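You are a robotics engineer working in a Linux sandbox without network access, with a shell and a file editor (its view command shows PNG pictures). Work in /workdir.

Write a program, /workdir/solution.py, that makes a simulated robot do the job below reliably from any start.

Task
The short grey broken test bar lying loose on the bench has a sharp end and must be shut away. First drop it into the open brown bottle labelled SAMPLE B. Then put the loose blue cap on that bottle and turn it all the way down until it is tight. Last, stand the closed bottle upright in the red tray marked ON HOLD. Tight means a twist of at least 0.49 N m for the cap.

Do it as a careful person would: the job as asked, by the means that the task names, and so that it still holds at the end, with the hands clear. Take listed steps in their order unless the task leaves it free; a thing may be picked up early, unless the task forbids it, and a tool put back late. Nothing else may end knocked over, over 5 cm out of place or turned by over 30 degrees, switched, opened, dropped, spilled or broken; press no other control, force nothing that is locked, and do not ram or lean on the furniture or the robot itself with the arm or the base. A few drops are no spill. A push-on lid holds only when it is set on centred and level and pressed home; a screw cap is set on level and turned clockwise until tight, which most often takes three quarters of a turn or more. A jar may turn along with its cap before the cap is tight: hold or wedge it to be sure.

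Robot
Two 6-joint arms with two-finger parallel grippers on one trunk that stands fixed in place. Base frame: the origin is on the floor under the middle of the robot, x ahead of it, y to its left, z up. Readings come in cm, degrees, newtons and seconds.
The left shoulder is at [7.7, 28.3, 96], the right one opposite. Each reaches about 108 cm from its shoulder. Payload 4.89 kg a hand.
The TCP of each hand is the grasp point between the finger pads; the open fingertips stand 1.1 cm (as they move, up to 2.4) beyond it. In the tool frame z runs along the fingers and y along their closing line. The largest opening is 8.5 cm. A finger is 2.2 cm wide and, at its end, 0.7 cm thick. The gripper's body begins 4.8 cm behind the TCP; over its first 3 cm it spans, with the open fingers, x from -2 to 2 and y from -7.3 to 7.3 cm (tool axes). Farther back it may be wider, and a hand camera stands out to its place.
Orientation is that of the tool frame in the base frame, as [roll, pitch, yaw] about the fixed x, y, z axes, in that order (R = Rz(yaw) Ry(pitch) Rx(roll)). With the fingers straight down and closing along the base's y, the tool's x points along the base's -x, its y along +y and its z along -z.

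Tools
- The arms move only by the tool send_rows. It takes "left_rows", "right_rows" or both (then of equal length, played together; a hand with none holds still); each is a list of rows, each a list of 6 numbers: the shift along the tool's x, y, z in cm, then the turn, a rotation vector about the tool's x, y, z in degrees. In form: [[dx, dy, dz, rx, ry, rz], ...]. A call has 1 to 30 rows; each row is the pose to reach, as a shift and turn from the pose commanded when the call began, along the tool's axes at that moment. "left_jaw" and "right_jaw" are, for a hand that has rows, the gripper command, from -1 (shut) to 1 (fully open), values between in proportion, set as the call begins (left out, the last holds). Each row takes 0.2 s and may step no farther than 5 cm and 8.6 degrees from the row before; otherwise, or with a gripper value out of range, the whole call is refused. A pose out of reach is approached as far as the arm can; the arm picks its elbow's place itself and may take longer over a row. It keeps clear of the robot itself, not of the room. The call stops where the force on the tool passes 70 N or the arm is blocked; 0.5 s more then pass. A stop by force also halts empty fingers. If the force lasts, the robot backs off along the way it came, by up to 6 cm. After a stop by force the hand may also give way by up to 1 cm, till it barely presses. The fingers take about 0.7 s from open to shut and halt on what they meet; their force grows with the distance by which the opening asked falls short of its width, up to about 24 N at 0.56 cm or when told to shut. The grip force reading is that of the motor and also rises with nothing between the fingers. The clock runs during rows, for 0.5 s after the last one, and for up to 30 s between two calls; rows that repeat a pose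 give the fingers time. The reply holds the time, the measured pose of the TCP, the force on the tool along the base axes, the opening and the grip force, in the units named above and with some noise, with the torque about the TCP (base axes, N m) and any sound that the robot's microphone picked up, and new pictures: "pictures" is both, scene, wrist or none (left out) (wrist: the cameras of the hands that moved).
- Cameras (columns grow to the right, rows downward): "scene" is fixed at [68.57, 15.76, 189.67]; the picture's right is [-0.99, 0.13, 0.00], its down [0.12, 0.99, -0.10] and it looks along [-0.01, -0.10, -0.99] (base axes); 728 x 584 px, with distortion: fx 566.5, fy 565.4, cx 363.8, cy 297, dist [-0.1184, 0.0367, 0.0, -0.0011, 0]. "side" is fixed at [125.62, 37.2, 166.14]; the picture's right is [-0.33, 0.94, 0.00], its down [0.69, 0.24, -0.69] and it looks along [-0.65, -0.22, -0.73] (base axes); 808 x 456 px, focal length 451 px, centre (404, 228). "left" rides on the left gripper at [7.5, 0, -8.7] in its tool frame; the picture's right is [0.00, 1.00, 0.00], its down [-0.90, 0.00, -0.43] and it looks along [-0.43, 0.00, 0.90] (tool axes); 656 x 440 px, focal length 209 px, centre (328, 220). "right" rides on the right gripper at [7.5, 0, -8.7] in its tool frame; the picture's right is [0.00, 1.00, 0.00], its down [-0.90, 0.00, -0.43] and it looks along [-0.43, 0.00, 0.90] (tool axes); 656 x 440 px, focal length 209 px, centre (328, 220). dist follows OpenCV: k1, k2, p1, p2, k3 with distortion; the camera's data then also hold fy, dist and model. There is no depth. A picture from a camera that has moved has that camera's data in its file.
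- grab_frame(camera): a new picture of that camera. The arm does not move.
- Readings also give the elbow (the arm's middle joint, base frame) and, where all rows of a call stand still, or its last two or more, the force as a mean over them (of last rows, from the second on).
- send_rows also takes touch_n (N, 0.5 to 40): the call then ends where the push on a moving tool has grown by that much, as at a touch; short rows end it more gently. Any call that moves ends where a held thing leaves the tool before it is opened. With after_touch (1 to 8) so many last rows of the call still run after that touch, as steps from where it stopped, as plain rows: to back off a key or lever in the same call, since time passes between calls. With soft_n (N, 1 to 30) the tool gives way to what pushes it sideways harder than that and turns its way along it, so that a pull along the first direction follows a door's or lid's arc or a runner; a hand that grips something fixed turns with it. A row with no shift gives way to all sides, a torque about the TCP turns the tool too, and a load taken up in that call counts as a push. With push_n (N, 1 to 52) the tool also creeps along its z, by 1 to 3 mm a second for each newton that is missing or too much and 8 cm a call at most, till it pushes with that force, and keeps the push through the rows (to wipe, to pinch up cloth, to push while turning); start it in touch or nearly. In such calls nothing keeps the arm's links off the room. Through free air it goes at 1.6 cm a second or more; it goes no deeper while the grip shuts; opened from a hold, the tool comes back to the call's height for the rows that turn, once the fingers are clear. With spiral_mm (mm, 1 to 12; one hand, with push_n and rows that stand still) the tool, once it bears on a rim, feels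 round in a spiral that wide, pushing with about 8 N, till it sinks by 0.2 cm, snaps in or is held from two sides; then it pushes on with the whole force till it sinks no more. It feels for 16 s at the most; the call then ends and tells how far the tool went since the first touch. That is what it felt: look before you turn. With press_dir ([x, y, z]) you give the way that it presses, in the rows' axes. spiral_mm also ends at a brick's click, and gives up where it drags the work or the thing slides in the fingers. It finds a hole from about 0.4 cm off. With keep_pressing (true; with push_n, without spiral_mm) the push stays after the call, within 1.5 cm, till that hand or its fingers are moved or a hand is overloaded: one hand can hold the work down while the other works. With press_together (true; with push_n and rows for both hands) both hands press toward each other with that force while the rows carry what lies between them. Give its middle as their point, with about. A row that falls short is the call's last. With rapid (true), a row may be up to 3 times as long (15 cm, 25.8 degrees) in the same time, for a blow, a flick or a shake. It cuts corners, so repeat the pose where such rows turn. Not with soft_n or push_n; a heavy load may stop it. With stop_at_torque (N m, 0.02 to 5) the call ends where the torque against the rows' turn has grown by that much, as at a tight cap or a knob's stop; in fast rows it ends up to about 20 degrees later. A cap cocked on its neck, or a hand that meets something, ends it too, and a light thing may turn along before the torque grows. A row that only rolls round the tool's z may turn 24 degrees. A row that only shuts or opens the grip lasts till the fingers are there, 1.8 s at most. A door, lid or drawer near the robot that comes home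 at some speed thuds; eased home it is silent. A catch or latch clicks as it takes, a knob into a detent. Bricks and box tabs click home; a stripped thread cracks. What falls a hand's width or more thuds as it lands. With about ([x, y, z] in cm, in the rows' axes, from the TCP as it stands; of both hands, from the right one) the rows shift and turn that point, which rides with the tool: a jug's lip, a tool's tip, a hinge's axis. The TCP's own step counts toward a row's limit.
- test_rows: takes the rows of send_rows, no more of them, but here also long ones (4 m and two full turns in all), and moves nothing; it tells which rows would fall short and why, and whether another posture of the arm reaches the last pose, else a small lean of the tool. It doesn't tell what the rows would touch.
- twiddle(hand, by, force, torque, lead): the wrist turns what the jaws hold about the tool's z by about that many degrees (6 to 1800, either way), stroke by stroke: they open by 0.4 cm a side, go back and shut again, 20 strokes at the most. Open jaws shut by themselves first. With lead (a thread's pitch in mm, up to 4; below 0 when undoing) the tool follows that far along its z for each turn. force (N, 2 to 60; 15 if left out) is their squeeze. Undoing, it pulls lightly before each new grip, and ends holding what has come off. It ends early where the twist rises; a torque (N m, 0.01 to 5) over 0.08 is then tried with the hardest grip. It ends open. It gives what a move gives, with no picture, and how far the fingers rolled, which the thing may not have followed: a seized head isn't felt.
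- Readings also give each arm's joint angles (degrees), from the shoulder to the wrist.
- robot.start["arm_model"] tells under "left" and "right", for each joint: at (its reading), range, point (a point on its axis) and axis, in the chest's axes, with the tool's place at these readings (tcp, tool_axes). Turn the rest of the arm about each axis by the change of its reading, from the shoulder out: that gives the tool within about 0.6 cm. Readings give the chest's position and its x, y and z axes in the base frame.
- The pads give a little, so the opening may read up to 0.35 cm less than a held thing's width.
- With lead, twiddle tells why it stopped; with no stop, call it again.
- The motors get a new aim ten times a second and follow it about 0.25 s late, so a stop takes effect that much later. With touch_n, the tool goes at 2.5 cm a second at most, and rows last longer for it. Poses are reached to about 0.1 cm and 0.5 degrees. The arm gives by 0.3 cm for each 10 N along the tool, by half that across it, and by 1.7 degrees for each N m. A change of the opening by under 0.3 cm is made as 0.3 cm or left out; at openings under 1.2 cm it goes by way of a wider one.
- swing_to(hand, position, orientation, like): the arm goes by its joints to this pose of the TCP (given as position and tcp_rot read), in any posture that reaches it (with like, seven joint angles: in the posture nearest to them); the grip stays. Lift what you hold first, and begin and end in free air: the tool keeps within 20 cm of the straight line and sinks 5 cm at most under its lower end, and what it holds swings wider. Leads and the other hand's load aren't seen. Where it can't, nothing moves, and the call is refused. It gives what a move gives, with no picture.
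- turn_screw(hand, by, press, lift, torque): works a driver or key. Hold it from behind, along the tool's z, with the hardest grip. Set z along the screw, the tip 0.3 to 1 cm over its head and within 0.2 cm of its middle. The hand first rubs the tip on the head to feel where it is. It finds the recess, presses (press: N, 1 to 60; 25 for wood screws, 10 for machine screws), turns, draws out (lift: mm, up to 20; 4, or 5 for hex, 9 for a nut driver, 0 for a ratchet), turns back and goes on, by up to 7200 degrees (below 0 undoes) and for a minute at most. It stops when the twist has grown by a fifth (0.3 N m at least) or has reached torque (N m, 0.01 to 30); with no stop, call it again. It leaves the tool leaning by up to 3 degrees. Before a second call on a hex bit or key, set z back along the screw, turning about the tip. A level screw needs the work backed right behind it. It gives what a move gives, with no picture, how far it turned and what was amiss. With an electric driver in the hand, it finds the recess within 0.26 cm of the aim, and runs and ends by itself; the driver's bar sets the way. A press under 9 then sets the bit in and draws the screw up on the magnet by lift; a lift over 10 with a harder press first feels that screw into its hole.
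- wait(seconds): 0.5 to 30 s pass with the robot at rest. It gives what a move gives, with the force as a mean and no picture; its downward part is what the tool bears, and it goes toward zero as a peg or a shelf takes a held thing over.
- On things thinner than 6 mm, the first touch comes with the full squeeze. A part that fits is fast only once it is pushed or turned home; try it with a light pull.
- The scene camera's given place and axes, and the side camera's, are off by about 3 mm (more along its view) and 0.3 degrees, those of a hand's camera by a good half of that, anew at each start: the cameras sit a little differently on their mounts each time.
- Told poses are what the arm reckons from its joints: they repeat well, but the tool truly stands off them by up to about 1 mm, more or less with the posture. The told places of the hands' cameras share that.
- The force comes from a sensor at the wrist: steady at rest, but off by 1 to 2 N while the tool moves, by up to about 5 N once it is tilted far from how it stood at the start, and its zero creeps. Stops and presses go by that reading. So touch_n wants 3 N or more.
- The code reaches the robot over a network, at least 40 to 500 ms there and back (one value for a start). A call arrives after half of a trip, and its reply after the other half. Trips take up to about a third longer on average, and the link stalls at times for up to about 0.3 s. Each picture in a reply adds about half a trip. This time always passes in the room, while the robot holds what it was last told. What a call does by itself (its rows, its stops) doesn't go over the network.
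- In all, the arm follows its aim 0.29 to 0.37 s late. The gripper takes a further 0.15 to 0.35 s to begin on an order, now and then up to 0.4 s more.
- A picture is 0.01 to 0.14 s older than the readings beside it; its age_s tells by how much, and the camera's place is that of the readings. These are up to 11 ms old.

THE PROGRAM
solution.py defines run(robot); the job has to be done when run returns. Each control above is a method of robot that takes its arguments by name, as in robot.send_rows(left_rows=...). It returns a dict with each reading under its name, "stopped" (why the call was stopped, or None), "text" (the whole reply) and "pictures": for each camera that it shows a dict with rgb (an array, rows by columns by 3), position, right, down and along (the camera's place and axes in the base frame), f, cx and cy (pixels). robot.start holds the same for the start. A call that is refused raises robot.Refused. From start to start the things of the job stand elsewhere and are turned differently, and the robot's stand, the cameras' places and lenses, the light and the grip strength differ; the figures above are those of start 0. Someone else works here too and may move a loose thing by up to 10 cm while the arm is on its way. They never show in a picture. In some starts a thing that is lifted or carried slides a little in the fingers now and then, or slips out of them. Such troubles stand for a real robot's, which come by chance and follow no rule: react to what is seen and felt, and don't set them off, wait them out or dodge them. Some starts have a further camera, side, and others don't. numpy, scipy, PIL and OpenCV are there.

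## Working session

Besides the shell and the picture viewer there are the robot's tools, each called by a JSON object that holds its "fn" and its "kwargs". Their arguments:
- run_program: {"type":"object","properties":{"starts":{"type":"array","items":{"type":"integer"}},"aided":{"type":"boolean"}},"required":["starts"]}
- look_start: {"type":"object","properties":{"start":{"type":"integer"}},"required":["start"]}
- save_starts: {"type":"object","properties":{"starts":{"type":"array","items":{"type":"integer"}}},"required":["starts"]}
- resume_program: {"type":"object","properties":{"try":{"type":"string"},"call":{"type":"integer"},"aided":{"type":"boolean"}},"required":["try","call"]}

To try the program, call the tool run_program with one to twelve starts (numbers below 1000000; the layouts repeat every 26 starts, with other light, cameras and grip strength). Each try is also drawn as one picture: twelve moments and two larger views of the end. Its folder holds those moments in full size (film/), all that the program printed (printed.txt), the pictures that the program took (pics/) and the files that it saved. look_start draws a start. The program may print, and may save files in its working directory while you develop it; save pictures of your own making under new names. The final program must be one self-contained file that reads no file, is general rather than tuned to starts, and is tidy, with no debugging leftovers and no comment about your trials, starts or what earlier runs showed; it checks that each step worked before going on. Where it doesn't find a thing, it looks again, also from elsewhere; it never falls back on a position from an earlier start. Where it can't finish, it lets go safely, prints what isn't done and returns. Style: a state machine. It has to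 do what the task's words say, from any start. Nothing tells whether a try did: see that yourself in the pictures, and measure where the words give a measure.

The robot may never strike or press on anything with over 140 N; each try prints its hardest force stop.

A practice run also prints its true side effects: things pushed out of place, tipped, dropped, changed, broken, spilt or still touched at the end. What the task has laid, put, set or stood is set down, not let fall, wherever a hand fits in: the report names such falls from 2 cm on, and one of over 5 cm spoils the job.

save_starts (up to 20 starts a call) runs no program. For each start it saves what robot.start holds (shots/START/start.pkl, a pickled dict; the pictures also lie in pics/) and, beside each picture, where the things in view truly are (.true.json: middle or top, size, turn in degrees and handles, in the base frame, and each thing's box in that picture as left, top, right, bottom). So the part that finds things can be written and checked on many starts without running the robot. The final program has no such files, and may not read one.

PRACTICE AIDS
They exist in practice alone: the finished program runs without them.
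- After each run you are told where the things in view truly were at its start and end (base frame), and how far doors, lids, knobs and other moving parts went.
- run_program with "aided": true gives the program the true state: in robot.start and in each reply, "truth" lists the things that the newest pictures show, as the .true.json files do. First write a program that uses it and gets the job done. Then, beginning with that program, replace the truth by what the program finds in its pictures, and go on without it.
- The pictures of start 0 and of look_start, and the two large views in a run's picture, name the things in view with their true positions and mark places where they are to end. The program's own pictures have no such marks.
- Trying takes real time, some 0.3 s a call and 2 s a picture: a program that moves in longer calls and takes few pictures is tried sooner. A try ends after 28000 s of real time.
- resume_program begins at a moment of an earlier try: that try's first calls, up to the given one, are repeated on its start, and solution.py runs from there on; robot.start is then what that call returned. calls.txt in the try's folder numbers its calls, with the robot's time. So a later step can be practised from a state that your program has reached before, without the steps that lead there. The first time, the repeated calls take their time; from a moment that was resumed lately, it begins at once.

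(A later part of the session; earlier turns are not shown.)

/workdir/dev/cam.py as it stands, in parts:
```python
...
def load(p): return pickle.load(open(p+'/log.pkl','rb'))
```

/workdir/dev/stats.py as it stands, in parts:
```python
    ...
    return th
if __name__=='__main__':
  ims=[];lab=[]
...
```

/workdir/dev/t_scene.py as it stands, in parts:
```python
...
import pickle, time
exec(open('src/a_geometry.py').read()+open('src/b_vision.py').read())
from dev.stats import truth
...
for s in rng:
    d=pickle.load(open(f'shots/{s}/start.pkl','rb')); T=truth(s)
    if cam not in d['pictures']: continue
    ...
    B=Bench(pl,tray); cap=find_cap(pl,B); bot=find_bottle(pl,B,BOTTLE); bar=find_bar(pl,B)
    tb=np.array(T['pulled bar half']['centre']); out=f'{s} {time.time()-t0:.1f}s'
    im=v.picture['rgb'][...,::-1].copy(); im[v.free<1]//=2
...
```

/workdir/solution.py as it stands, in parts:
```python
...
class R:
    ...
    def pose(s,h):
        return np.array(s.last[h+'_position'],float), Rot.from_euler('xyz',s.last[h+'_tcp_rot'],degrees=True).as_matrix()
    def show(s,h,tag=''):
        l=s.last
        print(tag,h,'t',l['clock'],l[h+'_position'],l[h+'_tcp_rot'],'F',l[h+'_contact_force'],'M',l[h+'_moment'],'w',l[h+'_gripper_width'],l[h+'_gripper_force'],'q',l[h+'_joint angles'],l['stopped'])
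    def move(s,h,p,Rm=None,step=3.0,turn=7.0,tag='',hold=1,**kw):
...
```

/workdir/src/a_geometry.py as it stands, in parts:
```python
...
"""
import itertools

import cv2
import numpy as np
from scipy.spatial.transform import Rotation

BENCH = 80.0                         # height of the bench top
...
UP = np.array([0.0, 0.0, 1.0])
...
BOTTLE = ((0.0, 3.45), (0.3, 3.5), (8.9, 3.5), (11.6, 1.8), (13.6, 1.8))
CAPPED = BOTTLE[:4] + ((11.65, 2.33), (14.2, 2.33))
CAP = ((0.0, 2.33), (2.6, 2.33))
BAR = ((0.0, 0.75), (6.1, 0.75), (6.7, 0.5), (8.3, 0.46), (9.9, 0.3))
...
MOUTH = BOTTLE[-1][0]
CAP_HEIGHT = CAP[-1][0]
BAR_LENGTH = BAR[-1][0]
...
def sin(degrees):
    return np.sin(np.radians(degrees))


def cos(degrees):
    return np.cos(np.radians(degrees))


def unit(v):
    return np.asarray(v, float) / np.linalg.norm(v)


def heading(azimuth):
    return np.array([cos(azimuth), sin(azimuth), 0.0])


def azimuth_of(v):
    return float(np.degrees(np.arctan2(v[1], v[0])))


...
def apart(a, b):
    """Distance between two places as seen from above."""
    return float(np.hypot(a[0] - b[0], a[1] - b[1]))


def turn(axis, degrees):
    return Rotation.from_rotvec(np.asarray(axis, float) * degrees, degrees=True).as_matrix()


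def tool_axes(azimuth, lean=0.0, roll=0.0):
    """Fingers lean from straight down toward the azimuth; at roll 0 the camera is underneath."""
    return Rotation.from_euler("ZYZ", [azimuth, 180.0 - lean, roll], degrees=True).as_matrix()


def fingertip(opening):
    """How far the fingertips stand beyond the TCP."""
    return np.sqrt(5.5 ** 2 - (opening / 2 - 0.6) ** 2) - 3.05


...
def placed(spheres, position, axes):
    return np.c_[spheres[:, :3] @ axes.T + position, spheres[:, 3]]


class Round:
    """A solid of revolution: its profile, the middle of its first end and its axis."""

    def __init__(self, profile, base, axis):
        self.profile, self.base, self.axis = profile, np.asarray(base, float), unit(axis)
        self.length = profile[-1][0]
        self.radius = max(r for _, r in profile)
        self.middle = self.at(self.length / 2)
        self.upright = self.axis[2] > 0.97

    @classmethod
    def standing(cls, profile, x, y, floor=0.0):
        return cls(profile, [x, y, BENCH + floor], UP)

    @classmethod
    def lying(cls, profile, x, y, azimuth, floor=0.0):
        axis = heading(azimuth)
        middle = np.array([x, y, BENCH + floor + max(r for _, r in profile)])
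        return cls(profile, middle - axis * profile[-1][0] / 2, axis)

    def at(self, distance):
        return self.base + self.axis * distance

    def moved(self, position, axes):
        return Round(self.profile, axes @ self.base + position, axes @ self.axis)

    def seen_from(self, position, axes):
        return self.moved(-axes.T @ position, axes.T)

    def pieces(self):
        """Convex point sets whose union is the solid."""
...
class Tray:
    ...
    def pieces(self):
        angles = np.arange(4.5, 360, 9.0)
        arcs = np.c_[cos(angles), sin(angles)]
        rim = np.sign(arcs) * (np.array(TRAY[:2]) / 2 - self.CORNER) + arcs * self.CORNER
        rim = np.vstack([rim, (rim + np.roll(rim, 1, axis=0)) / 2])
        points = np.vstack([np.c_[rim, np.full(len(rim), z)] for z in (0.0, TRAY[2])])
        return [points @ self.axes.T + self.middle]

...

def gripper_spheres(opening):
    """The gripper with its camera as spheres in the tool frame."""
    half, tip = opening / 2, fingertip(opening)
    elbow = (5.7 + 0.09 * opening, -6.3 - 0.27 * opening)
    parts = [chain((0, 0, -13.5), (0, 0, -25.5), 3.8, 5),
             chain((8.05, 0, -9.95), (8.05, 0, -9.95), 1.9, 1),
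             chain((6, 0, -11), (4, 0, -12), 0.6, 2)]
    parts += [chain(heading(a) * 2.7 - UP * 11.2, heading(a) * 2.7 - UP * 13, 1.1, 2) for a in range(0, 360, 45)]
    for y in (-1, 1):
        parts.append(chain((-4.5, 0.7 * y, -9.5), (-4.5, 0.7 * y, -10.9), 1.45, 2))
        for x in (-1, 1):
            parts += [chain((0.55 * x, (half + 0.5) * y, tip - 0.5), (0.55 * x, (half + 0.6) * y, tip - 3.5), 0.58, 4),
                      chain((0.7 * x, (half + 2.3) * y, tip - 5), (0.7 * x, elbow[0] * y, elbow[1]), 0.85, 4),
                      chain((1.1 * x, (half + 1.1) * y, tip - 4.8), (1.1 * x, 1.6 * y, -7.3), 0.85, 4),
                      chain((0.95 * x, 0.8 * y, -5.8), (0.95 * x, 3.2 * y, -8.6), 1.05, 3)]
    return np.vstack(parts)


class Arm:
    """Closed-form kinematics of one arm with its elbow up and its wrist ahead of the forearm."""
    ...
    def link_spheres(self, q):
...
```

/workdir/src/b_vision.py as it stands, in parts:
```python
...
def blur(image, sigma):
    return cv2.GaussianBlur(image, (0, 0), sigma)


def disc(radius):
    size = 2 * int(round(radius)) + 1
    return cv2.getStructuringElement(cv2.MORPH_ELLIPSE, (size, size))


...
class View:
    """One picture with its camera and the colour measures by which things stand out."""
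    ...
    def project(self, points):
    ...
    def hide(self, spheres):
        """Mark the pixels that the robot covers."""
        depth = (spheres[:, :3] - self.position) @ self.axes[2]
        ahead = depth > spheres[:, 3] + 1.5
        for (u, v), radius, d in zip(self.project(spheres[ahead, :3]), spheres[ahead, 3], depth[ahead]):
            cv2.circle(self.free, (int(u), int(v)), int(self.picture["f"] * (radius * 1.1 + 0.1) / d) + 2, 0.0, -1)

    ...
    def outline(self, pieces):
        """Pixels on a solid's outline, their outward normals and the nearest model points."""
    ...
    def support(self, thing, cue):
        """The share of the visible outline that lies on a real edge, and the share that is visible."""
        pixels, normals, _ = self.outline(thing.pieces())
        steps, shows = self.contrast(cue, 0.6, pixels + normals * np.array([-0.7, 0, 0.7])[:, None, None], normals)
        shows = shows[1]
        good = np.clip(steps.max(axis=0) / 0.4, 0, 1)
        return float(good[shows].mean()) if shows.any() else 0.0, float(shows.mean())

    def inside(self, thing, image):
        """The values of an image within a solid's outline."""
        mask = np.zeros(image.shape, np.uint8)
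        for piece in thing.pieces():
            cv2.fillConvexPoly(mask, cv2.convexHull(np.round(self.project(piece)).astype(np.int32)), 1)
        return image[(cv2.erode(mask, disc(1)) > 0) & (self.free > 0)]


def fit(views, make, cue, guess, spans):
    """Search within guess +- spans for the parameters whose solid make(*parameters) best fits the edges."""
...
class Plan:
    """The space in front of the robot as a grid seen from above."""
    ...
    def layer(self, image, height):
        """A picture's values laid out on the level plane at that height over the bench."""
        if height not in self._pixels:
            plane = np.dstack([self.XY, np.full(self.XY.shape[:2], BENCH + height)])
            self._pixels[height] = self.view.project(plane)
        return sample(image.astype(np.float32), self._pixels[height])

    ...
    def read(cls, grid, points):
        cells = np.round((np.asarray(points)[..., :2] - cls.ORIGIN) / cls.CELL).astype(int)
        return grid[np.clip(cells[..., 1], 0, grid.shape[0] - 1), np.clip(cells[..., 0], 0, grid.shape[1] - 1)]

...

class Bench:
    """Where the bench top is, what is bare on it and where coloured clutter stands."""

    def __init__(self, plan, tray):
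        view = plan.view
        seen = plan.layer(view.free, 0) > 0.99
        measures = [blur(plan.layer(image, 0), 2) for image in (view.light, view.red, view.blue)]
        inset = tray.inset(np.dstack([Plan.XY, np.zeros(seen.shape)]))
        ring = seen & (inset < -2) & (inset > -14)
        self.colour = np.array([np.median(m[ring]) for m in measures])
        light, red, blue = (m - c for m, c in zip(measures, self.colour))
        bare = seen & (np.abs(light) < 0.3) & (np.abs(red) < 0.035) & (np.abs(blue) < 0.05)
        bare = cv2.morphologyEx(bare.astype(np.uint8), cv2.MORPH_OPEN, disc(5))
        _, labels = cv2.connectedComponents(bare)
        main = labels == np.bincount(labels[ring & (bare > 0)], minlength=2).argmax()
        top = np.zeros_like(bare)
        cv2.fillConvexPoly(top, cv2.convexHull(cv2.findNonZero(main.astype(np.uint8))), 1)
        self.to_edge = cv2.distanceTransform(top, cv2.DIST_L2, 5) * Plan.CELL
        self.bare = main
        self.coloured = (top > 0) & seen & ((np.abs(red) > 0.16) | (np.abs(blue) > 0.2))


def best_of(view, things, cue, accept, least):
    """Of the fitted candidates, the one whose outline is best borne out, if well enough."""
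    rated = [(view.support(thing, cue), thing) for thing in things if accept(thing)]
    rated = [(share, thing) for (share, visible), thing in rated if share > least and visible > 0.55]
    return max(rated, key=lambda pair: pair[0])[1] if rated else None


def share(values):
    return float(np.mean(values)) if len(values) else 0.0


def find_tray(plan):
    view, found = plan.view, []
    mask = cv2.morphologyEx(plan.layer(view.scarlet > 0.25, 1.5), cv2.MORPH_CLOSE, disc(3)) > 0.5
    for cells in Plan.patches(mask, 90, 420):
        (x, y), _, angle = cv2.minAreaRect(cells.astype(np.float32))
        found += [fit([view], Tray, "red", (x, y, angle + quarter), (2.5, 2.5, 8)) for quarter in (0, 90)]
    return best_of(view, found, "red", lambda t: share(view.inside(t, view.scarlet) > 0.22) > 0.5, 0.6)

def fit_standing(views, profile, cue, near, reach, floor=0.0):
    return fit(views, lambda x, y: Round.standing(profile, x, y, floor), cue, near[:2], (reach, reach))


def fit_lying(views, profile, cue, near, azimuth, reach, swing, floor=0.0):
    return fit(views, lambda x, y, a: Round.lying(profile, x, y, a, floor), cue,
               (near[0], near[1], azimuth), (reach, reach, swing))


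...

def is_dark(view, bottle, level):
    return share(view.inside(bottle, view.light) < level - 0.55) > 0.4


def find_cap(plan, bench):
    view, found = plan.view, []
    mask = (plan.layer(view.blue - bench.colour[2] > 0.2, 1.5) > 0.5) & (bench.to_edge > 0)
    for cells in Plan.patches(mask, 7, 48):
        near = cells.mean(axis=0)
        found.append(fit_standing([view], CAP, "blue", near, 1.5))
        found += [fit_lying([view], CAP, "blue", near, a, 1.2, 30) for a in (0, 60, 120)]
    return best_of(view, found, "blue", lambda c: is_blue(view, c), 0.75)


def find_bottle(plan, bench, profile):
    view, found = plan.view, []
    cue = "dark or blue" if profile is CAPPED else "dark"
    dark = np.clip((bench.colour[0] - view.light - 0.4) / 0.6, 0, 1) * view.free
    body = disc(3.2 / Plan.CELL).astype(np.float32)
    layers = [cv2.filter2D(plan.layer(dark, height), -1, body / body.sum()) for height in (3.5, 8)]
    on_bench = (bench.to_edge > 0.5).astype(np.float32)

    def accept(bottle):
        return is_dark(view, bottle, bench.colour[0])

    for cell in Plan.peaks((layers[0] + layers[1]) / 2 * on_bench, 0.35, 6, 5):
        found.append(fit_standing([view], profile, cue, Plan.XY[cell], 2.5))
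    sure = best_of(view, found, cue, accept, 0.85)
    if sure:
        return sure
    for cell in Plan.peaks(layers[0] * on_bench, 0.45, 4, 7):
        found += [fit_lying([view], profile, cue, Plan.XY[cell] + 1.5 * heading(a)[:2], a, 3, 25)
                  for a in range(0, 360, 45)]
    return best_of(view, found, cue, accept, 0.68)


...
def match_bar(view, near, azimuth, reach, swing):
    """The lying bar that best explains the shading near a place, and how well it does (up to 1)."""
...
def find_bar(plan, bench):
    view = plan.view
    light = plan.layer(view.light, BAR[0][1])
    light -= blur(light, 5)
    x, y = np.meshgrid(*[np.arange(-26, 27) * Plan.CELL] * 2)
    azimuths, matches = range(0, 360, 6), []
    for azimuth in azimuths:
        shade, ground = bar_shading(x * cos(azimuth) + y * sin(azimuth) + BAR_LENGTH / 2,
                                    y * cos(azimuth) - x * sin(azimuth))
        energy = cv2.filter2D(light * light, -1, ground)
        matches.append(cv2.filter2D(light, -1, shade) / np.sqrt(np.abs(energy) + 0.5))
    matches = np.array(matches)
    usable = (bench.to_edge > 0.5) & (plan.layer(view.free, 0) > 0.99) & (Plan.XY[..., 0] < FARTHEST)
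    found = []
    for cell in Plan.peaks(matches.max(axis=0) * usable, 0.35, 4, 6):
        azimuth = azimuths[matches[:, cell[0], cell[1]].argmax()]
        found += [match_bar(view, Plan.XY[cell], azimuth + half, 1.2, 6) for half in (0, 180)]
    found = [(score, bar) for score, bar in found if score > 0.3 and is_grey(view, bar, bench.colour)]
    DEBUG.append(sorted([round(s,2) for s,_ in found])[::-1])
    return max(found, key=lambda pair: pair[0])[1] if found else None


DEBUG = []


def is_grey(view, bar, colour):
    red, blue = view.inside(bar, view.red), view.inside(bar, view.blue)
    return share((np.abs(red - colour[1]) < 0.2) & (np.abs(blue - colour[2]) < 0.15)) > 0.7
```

```bash
cd /workdir; python3 - <<'EOF'
s=open('src/b_vision.py').read()
s=s.replace("    DEBUG.append(sorted([round(s,2) for s,_ in found])[::-1])\n","").replace("DEBUG = []\n\n\n","")
s=s.replace("score > 0.3 and is_grey","score > 0.47 and is_grey")
a=s.index('class Bench:'); b=s.index('def best_of')
s=s[:a]+'''class Bench:
    """Where the bench top is, what is bare on it and where coloured clutter stands."""

    CLUTTER_HEIGHT = 3.2

    def __init__(self, plan, tray):
        seen = plan.layer(plan.view.free, 0) > 0.99
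        inset = tray.inset(np.dstack([Plan.XY, np.zeros(seen.shape)]))
        self.bare = seen & (inset < -2) & (inset > -14)
        light, red, blue = self.tints(plan)
        plain = seen & (np.abs(light) < 0.3) & (np.abs(red) < 0.035) & (np.abs(blue) < 0.05)
        plain = cv2.morphologyEx(plain.astype(np.uint8), cv2.MORPH_OPEN, disc(5))
        _, labels = cv2.connectedComponents(plain)
        self.bare = labels == np.bincount(labels[self.bare & (plain > 0)], minlength=2).argmax()
        top = np.zeros_like(plain)
        cv2.fillConvexPoly(top, cv2.convexHull(cv2.findNonZero(self.bare.astype(np.uint8))), 1)
        self.to_edge = Plan.distances(top == 0)
        self.to_marks = Plan.distances(~self.bare)
        self.coloured = (top > 0) & seen & ((np.abs(red) > 0.16) | (np.abs(blue) > 0.2))
        self.to_clutter = Plan.distances(self.coloured)

    def colour(self, plan):
        """The brightness, redness and blueness of the bare top in a picture."""
        view = plan.view
        shown = self.bare & (plan.layer(view.free, 0) > 0.99)
        return np.array([np.median(plan.layer(image, 0)[shown]) if shown.any() else 0.0
                         for image in (view.light, view.red, view.blue)])

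    def tints(self, plan):
        view = plan.view
        return [blur(plan.layer(image, 0), 2) - level
                for image, level in zip((view.light, view.red, view.blue), self.colour(plan))]

    def discount(self, plan, things):
        """Take the things of the job out of the clutter."""
        own = cv2.dilate(sum(plan.layer(plan.view.mask(thing), 0) for thing in things), disc(7)) > 0
        rest = cv2.morphologyEx((self.coloured & ~own).astype(np.uint8), cv2.MORPH_OPEN, disc(2))
        self.to_clutter = Plan.distances(rest > 0)

    def distance(self, points):
        return np.hypot(Plan.read(self.to_clutter, points), np.maximum(points[:, 2] - BENCH - self.CLUTTER_HEIGHT, 0))


'''+s[b:]
s=s.replace('''    @classmethod
    def patches(''','''    @classmethod
    def distances(cls, mask):
        """For each cell, how far the nearest cell of the mask is."""
        return cv2.distanceTransform((~mask).astype(np.uint8), cv2.DIST_L2, 5) * cls.CELL

    @classmethod
    def patches(''')
s=s.replace('''    def inside(self, thing, image):
        """The values of an image within a solid's outline."""
        mask = np.zeros(image.shape, np.uint8)
        for piece in thing.pieces():
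            cv2.fillConvexPoly(mask, cv2.convexHull(np.round(self.project(piece)).astype(np.int32)), 1)
        return image[(cv2.erode(mask, disc(1)) > 0) & (self.free > 0)]
''','''    def mask(self, thing):
        mask = np.zeros(self.free.shape, np.uint8)
        for piece in thing.pieces():
            cv2.fillConvexPoly(mask, cv2.convexHull(np.round(self.project(piece)).astype(np.int32)), 1)
        return mask

    def inside(self, thing, image):
        """The values of an image within a solid's outline."""
        return image[(cv2.erode(self.mask(thing), disc(1)) > 0) & (self.free > 0)]
''')
s=s.replace("view.blue - bench.colour[2] > 0.2","view.blue - bench.colour(plan)[2] > 0.2")
s=s.replace('''    dark = np.clip((bench.colour[0] - view.light''','''    level = bench.colour(plan)[0]
    dark = np.clip((level - view.light''').replace("is_dark(view, bottle, bench.colour[0])","is_dark(view, bottle, level)")
s=s.replace("is_grey(view, bar, bench.colour)]","is_grey(view, bar, bench.colour(plan))]")
s+='''

def cue_for(thing):
    return {BOTTLE: "dark", CAPPED: "dark or blue", CAP: "blue", BAR: "grey"}[thing.profile]


def refit(view, thing, reach=1.8):
    """The thing as a close picture shows it near its supposed place, or None if it is not there."""
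    cue, floor = cue_for(thing), thing.lowest - BENCH
    if thing.profile is BAR:
        score, found = match_bar(view, thing.middle, azimuth_of(thing.axis), reach, 10)
        if score < 0.35:
            return None
        found = fit_lying([view], BAR, cue, found.middle, azimuth_of(found.axis), 0.25, 2)
    elif thing.lying_down:
        found = fit_lying([view], thing.profile, cue, thing.middle, azimuth_of(thing.axis), reach, 25, floor)
    else:
        found = fit_standing([view], thing.profile, cue, thing.base, reach, floor)
        found = found if thing.upright else found.reversed()
    borne_out, visible = view.support(found, cue)
    return found if borne_out > 0.7 and visible > 0.3 else None


def fit_load(view, load, position, axes):
    """Where a picture shows the thing between the fingers, in the tool frame; None if it does not."""
    pivot = load.at(np.clip((np.array([0, 0, 1.5]) - load.base) @ load.axis, 0, load.length))

    def make(x, y, z, pitch):
        tilt = turn([0, 1, 0], pitch)
        return load.moved(pivot - tilt @ pivot + [x, y, z], tilt).moved(position, axes)

    found = fit([view], make, cue_for(load), (0, 0, 0, 0), (0.9, 0.35, 0.9, 8))
    return found.seen_from(position, axes) if view.support(found, cue_for(load))[0] > 0.6 else None
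'''
open('src/b_vision.py','w').write(s)

s=open('src/a_geometry.py').read()
s=s.replace('''        self.upright = self.axis[2] > 0.97
''','''        self.upright = self.axis[2] > 0.7
        self.lying_down = abs(self.axis[2]) <= 0.7
        self.kind = KINDS[profile]
        self.lowest = min(self.at(s)[2] - r * np.hypot(*self.axis[:2]) for s, r in profile)
''')
s=s.replace("MOUTH = ",'KINDS = {BOTTLE: "bottle", CAPPED: "bottle", CAP: "cap", BAR: "bar"}\nMOUTH = ')
s=s.replace('''    def seen_from(''','''    def reversed(self):
        return Round(self.profile, self.at(self.length), -self.axis)

    def seen_from(''')
open('src/a_geometry.py','w').write(s)
EOF
cat > src/c_motion.py <<'EOF'


# ---------------------------------------------------------------- moving

class Setback(Exception):
    """A step did not work; the message tells what was seen or felt."""


class Grip:
    """A way to take a round thing.

    The tool's z meets the thing's axis at `station`, `depth` beyond the TCP, and makes the angle
    `slant` with the way back along that axis. With `camera` 1 the camera is toward the first end.
    """

    def __init__(self, station, slant, depth, width, opening, stand_off, camera=1):
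        self.station, self.slant, self.depth, self.camera = station, slant, depth, camera
        self.width, self.opening, self.stand_off = width, opening, stand_off

    def pose(self, thing, azimuth, back=0.0):
        """The tool's pose on the thing; it comes from above if that lies, else toward the azimuth."""
        inward = -UP if thing.lying_down else heading(azimuth)
        inward = unit(inward - (inward @ thing.axis) * thing.axis)
        z = sin(self.slant) * inward - cos(self.slant) * thing.axis
        x = -self.camera * (cos(self.slant) * inward + sin(self.slant) * thing.axis)
        return thing.at(self.station) - (self.depth + back) * z, np.c_[x, np.cross(z, x), z]


def bar_grip(station, slant, camera):
    lean = abs(slant - 90)
    height = 0.2 + fingertip(1.5) * cos(lean) + 1.1 * sin(lean)
    return Grip(station, slant, (height - BAR[0][1]) / cos(lean), 1.55, 3.6, 6.0, camera)


def cap_grip(slant, camera=1):
    lean = min(slant, 180 - slant)
    depth = (0.35 + fingertip(4.6) * cos(lean) + 1.1 * sin(lean) - CAP_HEIGHT / 2) / cos(lean)
    return Grip(CAP_HEIGHT / 2, slant, depth, 4.65, 7.0, 5.0, camera)


def bottle_grip(station, slant):
    return Grip(station, slant, 0.5, 6.95, 8.5, 9.0)


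DROP_GRIPS = [bar_grip(1.8, slant, -1) for slant in (105, 115)]
BAR_GRIPS = [bar_grip(4.0, slant, camera) for slant in (90, 70, 110, 55, 125) for camera in (-1, 1)]
SCREW_GRIP = cap_grip(0)
CAP_GRIPS = [cap_grip(slant, camera) for slant in (0, 25, 45) for camera in (1, -1)]
HOLD_GRIPS = [bottle_grip(5.6, 65), bottle_grip(5.0, 60), bottle_grip(7.0, 65)]
BOTTLE_GRIPS = [bottle_grip(7.0, 55), bottle_grip(7.3, 65), bottle_grip(7.0, 45)]


def line(start, end, step=3.0):
    """Poses along a straight way, without the first."""
    twist = Rotation.from_matrix(start[1].T @ end[1]).as_rotvec(degrees=True)
    count = int(np.ceil(max(np.linalg.norm(end[0] - start[0]) / step, np.linalg.norm(twist) / 6.5, 1)))
    return [(start[0] + (end[0] - start[0]) * t, start[1] @ turn(twist, t)) for t in np.arange(1, count + 1) / count]


def shifted(pose, offset):
    return pose[0] + offset, pose[1]


class Hand:
    """One arm with its gripper: its readings, what it holds and its basic moves."""

    def __init__(self, rig, name):
        self.rig, self.name = rig, name
        self.arm = Arm(rig.readings["arm_model"][name], np.array(rig.readings["chest position"]))
        self.rest = (self.arm.base + [34.0, 0.0, 19.0], tool_axes(0))
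        self.grip = None                     # how the fingers are closed on something
        self.load = None                     # what they have lifted, in the tool frame
        self.camera_error = np.zeros(3)      # in the tool frame

    def reading(self, name):
        return np.array(self.rig.readings[f"{self.name}_{name}"], float)

    @property
    def pose(self):
        return self.reading("position"), Rotation.from_euler("xyz", self.reading("tcp_rot"), degrees=True).as_matrix()

    @property
    def joints(self):
        return np.delete(self.reading("joint angles"), 2)

    @property
    def opening(self):
        return float(self.reading("gripper_width"))

    @property
    def other(self):
        return self.rig.right if self is self.rig.left else self.rig.left

    def spheres(self, pose=None, opening=None):
        """The gripper and the arm as spheres, now or at a pose; None if that is out of reach."""
        joints = self.joints if pose is None else self.arm.joints(*pose)
        if joints is None:
            return None
        gripper = gripper_spheres(round(opening or self.opening, 1))
        return np.vstack([placed(gripper, *(pose or self.pose)), self.arm.link_spheres(joints)])

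    def roll_left(self, joints):
        """How far the wrist can still turn clockwise."""
        return Arm.HIGH[5] + self.arm.side * joints[5]

    def send(self, rows, opening=None, **options):
        """Play rows; return why the call stopped, or None."""
        if opening is not None:
            options[f"{self.name}_jaw"] = float(np.clip(opening / 4.25 - 1, -1, 1))
        options[f"{self.name}_rows"] = [[float(v) for v in row] for row in rows]
        stopped = self.rig.call("send_rows", **options)["stopped"]
        if self.grip and opening is None and (self.opening < self.grip.width - 0.6 or "left the tool" in (stopped or "")):
            self.grip = self.load = None
            raise Setback(f"the {self.name} hand lost what it held")
        return stopped

    def follow(self, poses, opening=None, **options):
        """Run through the poses, in as many calls as it takes."""
        poses = list(poses) + [poses[-1]]
        while poses:
            position, axes = self.pose
            rows = []
            while poses and len(rows) < 30 and (not rows or np.linalg.norm(rows[-1][3:]) < 110):
                to, to_axes = poses.pop(0)
                rows.append(np.r_[axes.T @ (to - position), Rotation.from_matrix(axes.T @ to_axes).as_rotvec(degrees=True)])
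            stopped = self.send(rows, opening, **options)
            if stopped:
                return stopped
        return None

    def go(self, poses, opening=None):
        """Run through poses in free air and make sure of the arrival."""
        stopped = self.follow(poses, opening)
        if stopped or np.linalg.norm(self.pose[0] - poses[-1][0]) > 1.5:
            raise Setback(f"the {self.name} arm did not get through: {stopped}")

    def move(self, pose, opening=None):
        self.go(line(self.pose, pose), opening)
        if np.linalg.norm(self.pose[0] - pose[0]) > 0.12:
            self.go(line(self.pose, pose))

    def feel(self, pose, force=4.0):
        """Creep straight toward a pose; True if something is touched on the way."""
        return bool(self.follow(line(self.pose, pose, 0.4), touch_n=force))

    def set_fingers(self, opening):
        self.send([np.zeros(6)] * 5, opening)

    def close_on(self, grip):
        self.set_fingers(0.0)
        if abs(self.opening - grip.width) > 0.45:
            width = self.opening
            self.set_fingers(grip.opening)
            raise Setback(f"the {self.name} fingers closed to {width:.1f} cm instead of {grip.width:.1f}")
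        self.grip = grip

    def let_go(self):
        """Open the fingers and draw them off along their own length."""
        grip, self.grip, self.load = self.grip, None, None
        self.set_fingers(grip.opening)
        self.draw_back(grip.stand_off)

    def draw_back(self, distance):
        self.go(line(self.pose, shifted(self.pose, -distance * self.pose[1][:, 2]), 2.0))


class Rig:
    """The robot with its newest readings."""

    def __init__(self, robot):
        self.robot = robot
        self.readings = dict(robot.start)
        self.fixed_cameras = [name for name in ("scene", "side") if name in robot.start["pictures"]]
        self.left, self.right = self.hands = Hand(self, "left"), Hand(self, "right")

    def call(self, control, **arguments):
        try:
            reply = getattr(self.robot, control)(**arguments)
        except self.robot.Refused as refusal:
            raise Setback(f"a call was refused: {refusal}") from None
        self.readings.update(reply)
        return reply

    def view(self, camera):
        view = View(self.call("grab_frame", camera=camera)["pictures"][camera])
        for hand in self.hands:
            if hand.name == camera:
                view.position = view.position - hand.pose[1] @ hand.camera_error
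        view.hide(np.vstack([hand.spheres() for hand in self.hands]))
        return view


class Room:
    """What is known to stand on the bench, and the ways through it."""

    LEAST = 1.2          # the narrowest gap that a hand is sent through
    AMPLE = 3.0

    def __init__(self):
        self.bench = self.tray = None
        self.things = {}

    def gap(self, spheres, skip=None):
        """The distance from the spheres to the nearest thing on the bench."""
        solids = [self.bench, self.tray] + [thing for kind, thing in self.things.items() if kind != skip]
        return min([(solid.distance(spheres[:, :3]) - spheres[:, 3]).min() for solid in solids if solid] or [np.inf])

    def clearance(self, hand, pose, opening=None, load=None, skip=None, others=None, floor=0.0):
        """The narrowest gap round a hand at a pose; below 0 where it cannot be there."""
        spheres = hand.spheres(pose, opening)
        if spheres is None:
            return -np.inf
        if load is not None:
            spheres = np.vstack([spheres, placed(load.spheres(), *pose)])
        if (spheres[:, 2] - spheres[:, 3]).min() < BENCH + floor - 0.1:
            return -np.inf
        others = hand.other.spheres() if others is None else others
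        to_other = (cdist(spheres[:, :3], others[:, :3]) - spheres[:, 3:] - others[:, 3]).min()
        return min(self.gap(spheres, skip), to_other - 1.0)

    def way(self, hand, goal, opening=None):
        """Poses that lead up, across and down to the goal, clear of everything."""
        start, first, last = hand.pose, hand.joints, hand.arm.joints(*goal)
        if last is None:
            raise Setback(f"the {hand.name} hand cannot reach that far")
        width = max(hand.opening, opening or 0.0)
        if hand.load is None:
            margin, heights = 2.5, BENCH + np.array([23.0, 30.0, 17.0, 38.0, 11.0])
        else:
            grounded = start[0][2] - hand.load.moved(*start).lowest + BENCH
            margin, heights = 1.3, np.maximum(grounded + np.array([1.0, 4.5, 8, 12, 17, 22, 28]), goal[0][2])

        def clearance(pose, floor=0.0):
            return self.clearance(hand, pose, width, hand.load, floor=floor)

        leave, arrive = (min(margin, max(clearance(end), -1.0) - 0.2) for end in (start, goal))
        for height in heights:
            a, b = (np.r_[end[0][:2], max(end[0][2], height)] for end in (start, goal))
            turns = [hand.arm.axes(first + (last - first) * t) for t in np.linspace(0, 1, 25)]
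            points = np.linspace(a, b, 25)
            swing = max(Rotation.from_matrix(r.T @ s).magnitude() for r, s in zip(turns, turns[1:]))
            count = int(np.ceil(max(np.degrees(swing) * 24 / 6.5, np.linalg.norm(b - a) / 3.5, 1)))
            across = [(a + (b - a) * t, hand.arm.axes(first + (last - first) * t)) for t in np.arange(1, count + 1) / count]
            up, down = line(start, (a, start[1])), line((b, goal[1]), goal)
            if (all(clearance(pose, 0.7) >= min(margin, max(leave, arrive) + 0.2) for pose in across)
                    and all(clearance(pose, -1.0) >= leave for pose in up)
                    and all(clearance(pose) >= arrive for pose in down)):
                return up + across + down
        raise Setback(f"there is no clear way for the {hand.name} hand")

    def travel(self, hand, goal, opening=None):
        hand.go(self.way(hand, goal, opening), opening)

    def approach(self, hand, grip, thing, others=None, lift=0.0):
        """The best azimuth from which the hand can use the grip on the thing, with its merit; or None."""
        straight = azimuth_of(thing.middle - hand.arm.base)
        if thing.lying_down:
            options = [(0.0, straight)]
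        elif grip.slant == 0:
            options = [(0.0, straight + swing) for swing in range(0, 360, 30)]
        else:
            options = [(0.012 * abs(swing), straight + swing) for swing in range(-75, 76, 15)]
        best = None
        for cost, azimuth in sorted(options, key=lambda option: option[0]):
            if best and best[0] >= self.AMPLE - cost:
                break
            poses = [grip.pose(thing, azimuth, back) for back in (0.0, grip.stand_off / 2, grip.stand_off)]
            gap = self.AMPLE
            for pose in poses + [shifted(poses[0], UP * lift)]:
                if gap >= self.LEAST:
                    gap = min(gap, self.clearance(hand, pose, grip.opening, skip=thing.kind, others=others))
            if gap >= self.LEAST and (best is None or gap - cost > best[0]):
                best = gap - cost, azimuth
        return best

    def free_places(self, kind, near, room):
        """Bare places with that much room to the other things, the nearest first."""
        places = Plan.XY[::12, ::12].reshape(-1, 2)
        places = places[(Plan.read(self.bench.to_marks, places) > 4.0) & (Plan.read(self.bench.to_edge, places) > 8.0)]
        places = places[np.argsort(np.linalg.norm(places - near[:2], axis=1))]
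        return [(x, y) for x, y in places[:150] if self.gap(np.array([[x, y, BENCH + 1.0, 0.0]]), kind) > room]
EOF
python3 - <<'EOF'
s=open('/workdir/src/a_geometry.py').read()
s=s.replace("import itertools\n","import functools\nimport itertools\n").replace("from scipy.spatial.transform","from scipy.spatial.distance import cdist\nfrom scipy.spatial.transform")
s=s.replace("def gripper_spheres(opening):","@functools.lru_cache(maxsize=None)\ndef gripper_spheres(opening):")
open('/workdir/src/a_geometry.py','w').write(s)
s=open('/workdir/src/c_motion.py').read()
s=s.replace("""            turns = [hand.arm.axes(first + (last - first) * t) for t in np.linspace(0, 1, 25)]
            points = np.linspace(a, b, 25)
            swing = max(Rotation.from_matrix(r.T @ s).magnitude() for r, s in zip(turns, turns[1:]))
            count = int(np.ceil(max(np.degrees(swing) * 24 / 6.5, np.linalg.norm(b - a) / 3.5, 1)))
""","""            count = int(np.ceil(max(swing / 6.5, np.linalg.norm(b - a) / 3.5, 1)))
""").replace("""        for height in heights:
""","""        turns = Rotation.from_matrix([hand.arm.axes(q) for q in np.linspace(first, last, 25)])
        swing = 24 * np.degrees((turns[:-1].inv() * turns[1:]).magnitude().max())
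        for height in heights:
""")
open('/workdir/src/c_motion.py','w').write(s)
EOF
```

```text
(no output)
```

```bash
cd /workdir; python3 - <<'EOF'
s=open('src/a_geometry.py').read()
s=s.replace("import functools\n","import enum\nimport functools\n")
open('src/a_geometry.py','w').write(s)
s=open('src/c_motion.py').read()
s=s.replace("for slant in (0, 25, 45) for camera","for slant in (0, 25, 45, 135) for camera")
s=s.replace('''class Hand:
''','''def placing(load, target, axes):
    """The tool pose, turned as little as may be from these axes, that brings its load to the target."""
    axes = Rotation.from_rotvec(np.cross(axes @ load.axis, target.axis)).as_matrix() @ axes
    return target.middle - axes @ load.middle, axes


class Hand:
''')
s=s.replace('''    def roll_left(self, joints):
        """How far the wrist can still turn clockwise."""
        return Arm.HIGH[5] + self.arm.side * joints[5]
''','''    @property
    def roll_left(self):
        """How far the wrist can still turn clockwise."""
        return Arm.HIGH[5] + self.arm.side * self.joints[5]

    def downward(self, position, roll_left):
        """The pose with the fingers straight down and that much clockwise turn left; None if out of reach."""
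        joints = self.arm.joints(position, tool_axes(azimuth_of(position - self.arm.base)))
        if joints is None:
            return None
        joints[5] = self.arm.side * (roll_left - Arm.HIGH[5])
        return position, self.arm.axes(joints)
''')
s=s.replace('''    def approach(self, hand, grip, thing, others=None, lift=0.0):''','''    def approach(self, hand, grip, thing, skip=None, others=None, lift=0.0):''')
s=s.replace('''            options = [(0.0, straight + swing) for swing in range(0, 360, 30)]
''','''            poses = [(left, hand.downward(grip.pose(thing, 0)[0], left)) for left in range(WOUND, 0, -30)]
            options = [(0.003 * (WOUND - left), azimuth_of(-pose[1][:, 0])) for left, pose in poses if pose]
''')
s=s.replace("skip=thing.kind, others=others","skip=skip or thing.kind, others=others")
s=s.replace('''DROP_GRIPS =''','''WOUND = 325          # clockwise turn that is left in a wrist that is wound back
DROP_GRIPS =''')
open('src/c_motion.py','w').write(s)
EOF
cat > src/d_job.py <<'EOF'


# ---------------------------------------------------------------- planning

BAR_DEPTH = 6.0          # how far the bar is put into the bottle before it is let go
CAP_SEAT = 12.0          # height of the cap's rim over the bottle's foot before it is turned
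WORK_PLACE = np.array([72.0, 0.0])

Taking = collections.namedtuple("Taking", "hand grip azimuth")


def bar_over(bottle, depth):
    """The bar, tip down, that far inside the bottle's mouth."""
    return Round(BAR, bottle.at(MOUTH + BAR_LENGTH - depth), -UP)


def cap_over(bottle, height):
    return Round(CAP, bottle.at(height), UP)


def best(options):
    """Of (merit, plan) pairs in order of preference, the first good plan, else the best one, else None."""
    fallback = (-np.inf, None)
    for merit, plan in options:
        if merit > 2.2:
            return plan
        fallback = max(fallback, (merit, plan), key=lambda pair: pair[0])
    return fallback[1]


class Planner:
    """Chooses hands, grips and places. A method gives None where there is no way."""

    def __init__(self, rig, room):
        self.rig, self.room = rig, room

    def hands_for(self, thing):
        return sorted(self.rig.hands, key=lambda hand: apart(hand.arm.base, thing.middle))

    def insertion(self, hand, grip):
        bottle = self.room.things["bottle"]
        return self.room.approach(hand, grip, bar_over(bottle, BAR_DEPTH), skip="bottle", lift=BAR_DEPTH + 3)

    def bar_taking(self):
        bar = self.room.things["bar"]

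        def options():
            for grip, hand in itertools.product(DROP_GRIPS, self.hands_for(bar)):
                pick = self.room.approach(hand, grip, bar, lift=10)
                if pick and self.insertion(hand, grip):
                    yield pick[0], Taking(hand, grip, pick[1])

        return best(options())

    def sweep(self, capper):
        """All the room that a hand needs to put the cap on and turn it."""
        seated = cap_over(self.room.things["bottle"], CAP_SEAT)
        poses = [capper.downward(SCREW_GRIP.pose(seated, 0, back)[0], left)
                 for back in (-0.8, 5.0) for left in range(WOUND, 0, -40)]
        return None if None in poses else np.vstack([capper.spheres(pose, SCREW_GRIP.opening) for pose in poses])

    def capping(self):
        """How one hand holds the bottle and the other takes the cap, if that is still loose."""
        bottle, cap = self.room.things["bottle"], self.room.things.get("cap")

        def options():
            for capper in self.hands_for(cap or bottle):
                holder, needed = capper.other, self.sweep(capper)
                pick = self.room.approach(capper, SCREW_GRIP, cap, lift=15) if cap else (np.inf, None)
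                if needed is None or pick is None:
                    continue
                if cap:
                    needed = np.vstack([needed, capper.spheres(SCREW_GRIP.pose(cap, pick[1]), SCREW_GRIP.opening)])
                for grip in HOLD_GRIPS:
                    hold = self.room.approach(holder, grip, bottle, others=needed)
                    if hold:
                        yield min(pick[0], hold[0]), (Taking(holder, grip, hold[1]), Taking(capper, SCREW_GRIP, pick[1]))

        return best(options())

    def transfer(self, thing, grips, targets, lift):
        """How to take a thing so that it can be brought to the first of the targets that allows it."""
        picks = [(hand, grip, self.room.approach(hand, grip, thing, lift=lift))
                 for grip in grips for hand in self.hands_for(thing)]

        def options():
            for target in targets:
                for hand, grip, pick in picks:
                    put = pick and self.room.approach(hand, grip, target, lift=lift)
                    if put:
                        yield min(pick[0], put[0]), (Taking(hand, grip, pick[1]), target)

        return best(options())

    def tray_places(self):
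        """The closed bottle in the tray: in its middle, or nearer if the reach is short."""
        tray = self.room.tray
        places = [tray.middle + distance * unit((hand.arm.base - tray.middle) * [1, 1, 0])
                  for distance in (0.0, 1.0, 2.0) for hand in self.hands_for(tray)]
        return [Round.standing(CAPPED, x, y, Tray.FLOOR) for x, y, _ in places[1:]]

    def bench_places(self, thing, near, lying):
        places = self.room.free_places(thing.kind, near, 11.0)[:40:2]
        if lying:
            return [Round.lying(thing.profile, x, y, 0.0) for x, y in places]
        return [Round.standing(thing.profile, x, y) for x, y in places]

    def better_places(self, kind, suits):
        """Places on the bench where, with the thing there, suits() holds."""
        things = self.room.things
        thing = things[kind]
        lying = kind == "bar" or thing.axis[2] < -0.7
        for target in self.bench_places(thing, WORK_PLACE, lying):
            things[kind] = target
            good = suits()
            things[kind] = thing
            if good:
                yield target


# ---------------------------------------------------------------- the job

class State(enum.Enum):
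    SURVEY = enum.auto()
    CHOOSE = enum.auto()
    TAKE_BAR = enum.auto()
    DROP_BAR = enum.auto()
    INSPECT_BOTTLE = enum.auto()
    HOLD_BOTTLE = enum.auto()
    TAKE_CAP = enum.auto()
    SET_CAP = enum.auto()
    TIGHTEN = enum.auto()
    TAKE_BOTTLE = enum.auto()
    STORE_BOTTLE = enum.auto()
    REARRANGE = enum.auto()
    PUT_DOWN = enum.auto()
    RECOVER = enum.auto()
    GIVE_UP = enum.auto()
    DONE = enum.auto()


class Job:
    """The state machine: each state is the method of its name and returns the next state."""

    MOST_SETBACKS = 12

    def __init__(self, robot):
        self.rig, self.room = Rig(robot), Room()
        self.planner = Planner(self.rig, self.room)
        self.things = self.room.things
        self.plan = None
        self.load_offset = np.zeros(3)
        self.bar_in = self.cap_on = self.tight = self.stored = False
        self.setbacks = 0

    def run(self):
        state = State.SURVEY
        while state is not State.DONE:
            print(state.name)
            try:
                state = getattr(self, state.name.lower())()
            except Setback as setback:
                print(f"Setback: {setback}.")
                self.setbacks += 1
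                state = State.RECOVER if self.setbacks < self.MOST_SETBACKS else State.GIVE_UP

    # -- looking

    def views(self):
        """Pictures of the bench from one place after another."""
        for camera in self.rig.fixed_cameras:
            yield self.rig.view(camera)

    def survey(self):
        for hand in sorted(self.rig.hands, key=lambda hand: -hand.pose[0][2]):
            if not hand.grip and apart(hand.pose[0], hand.rest[0]) > 1:
                self.room.travel(hand, hand.rest, 8.5)
        held = [hand.load.kind for hand in self.rig.hands if hand.load]
        finders = {"bottle": functools.partial(find_bottle, profile=CAPPED if self.cap_on else BOTTLE)}
        if not self.cap_on:
            finders["cap"] = find_cap
        if not self.bar_in:
            finders["bar"] = find_bar
        missing = [kind for kind in finders if kind not in held]
        found, tray = {}, None
        for view in self.views():
            plan = Plan(view)
            first = tray is None
            tray = tray or find_tray(plan)
            if tray is None:
                continue
            self.room.tray = tray
            if first and not held:
                self.room.bench = Bench(plan, tray)
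            for kind in missing:
                found[kind] = found.get(kind) or finders[kind](plan, self.room.bench)
            if first and not held:
                self.room.bench.discount(plan, [tray] + [thing for thing in found.values() if thing])
            if all(found.values()):
                self.things.clear()
                self.things.update(found)
                return State.CHOOSE
        raise Setback("I do not find the " + " or the ".join(kind for kind in missing if not found.get(kind)))

    def sight(self, hand, kind):
        """Measure a thing with the hand's camera."""
        view = self.rig.view(hand.name)
        if hand.load:
            view.hide(placed(hand.load.spheres(), *hand.pose))
        thing = refit(view, self.things[kind])
        if thing is None:
            raise Setback(f"the {kind} is not where it was")
        self.things[kind] = thing
        return thing

    def check_load(self, hand):
        """See how the held thing sits in the fingers now."""
        view = self.rig.view(hand.name)
        seen = fit_load(view, hand.load, *hand.pose)
        self.note_load(hand, seen)

    def note_load(self, hand, seen):
        pass

    # -- deciding

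    def choose(self):
        for hand in self.rig.hands:
            if hand.load:
                self.plan = Taking(hand, hand.grip, None)
                if hand.load.kind == "bar" and hand.grip in DROP_GRIPS and self.things["bottle"].upright:
                    return State.DROP_BAR if self.planner.insertion(hand, hand.grip) else State.PUT_DOWN
                return State.STORE_BOTTLE if self.tight else State.PUT_DOWN
        bottle = self.things["bottle"]
        if self.tight:
            self.stored = bottle.upright and self.room.tray.inset(bottle.base) > bottle.radius - 0.6
            if self.stored:
                print("The bar is shut in the bottle, the cap is tight and the bottle stands in the red tray.")
                return State.DONE
            self.plan = self.planner.transfer(bottle, BOTTLE_GRIPS, self.planner.tray_places(), 4.5)
            if self.plan:
                return State.TAKE_BOTTLE
            return self.make_room([("bottle", lambda: True)])
        if not bottle.upright:
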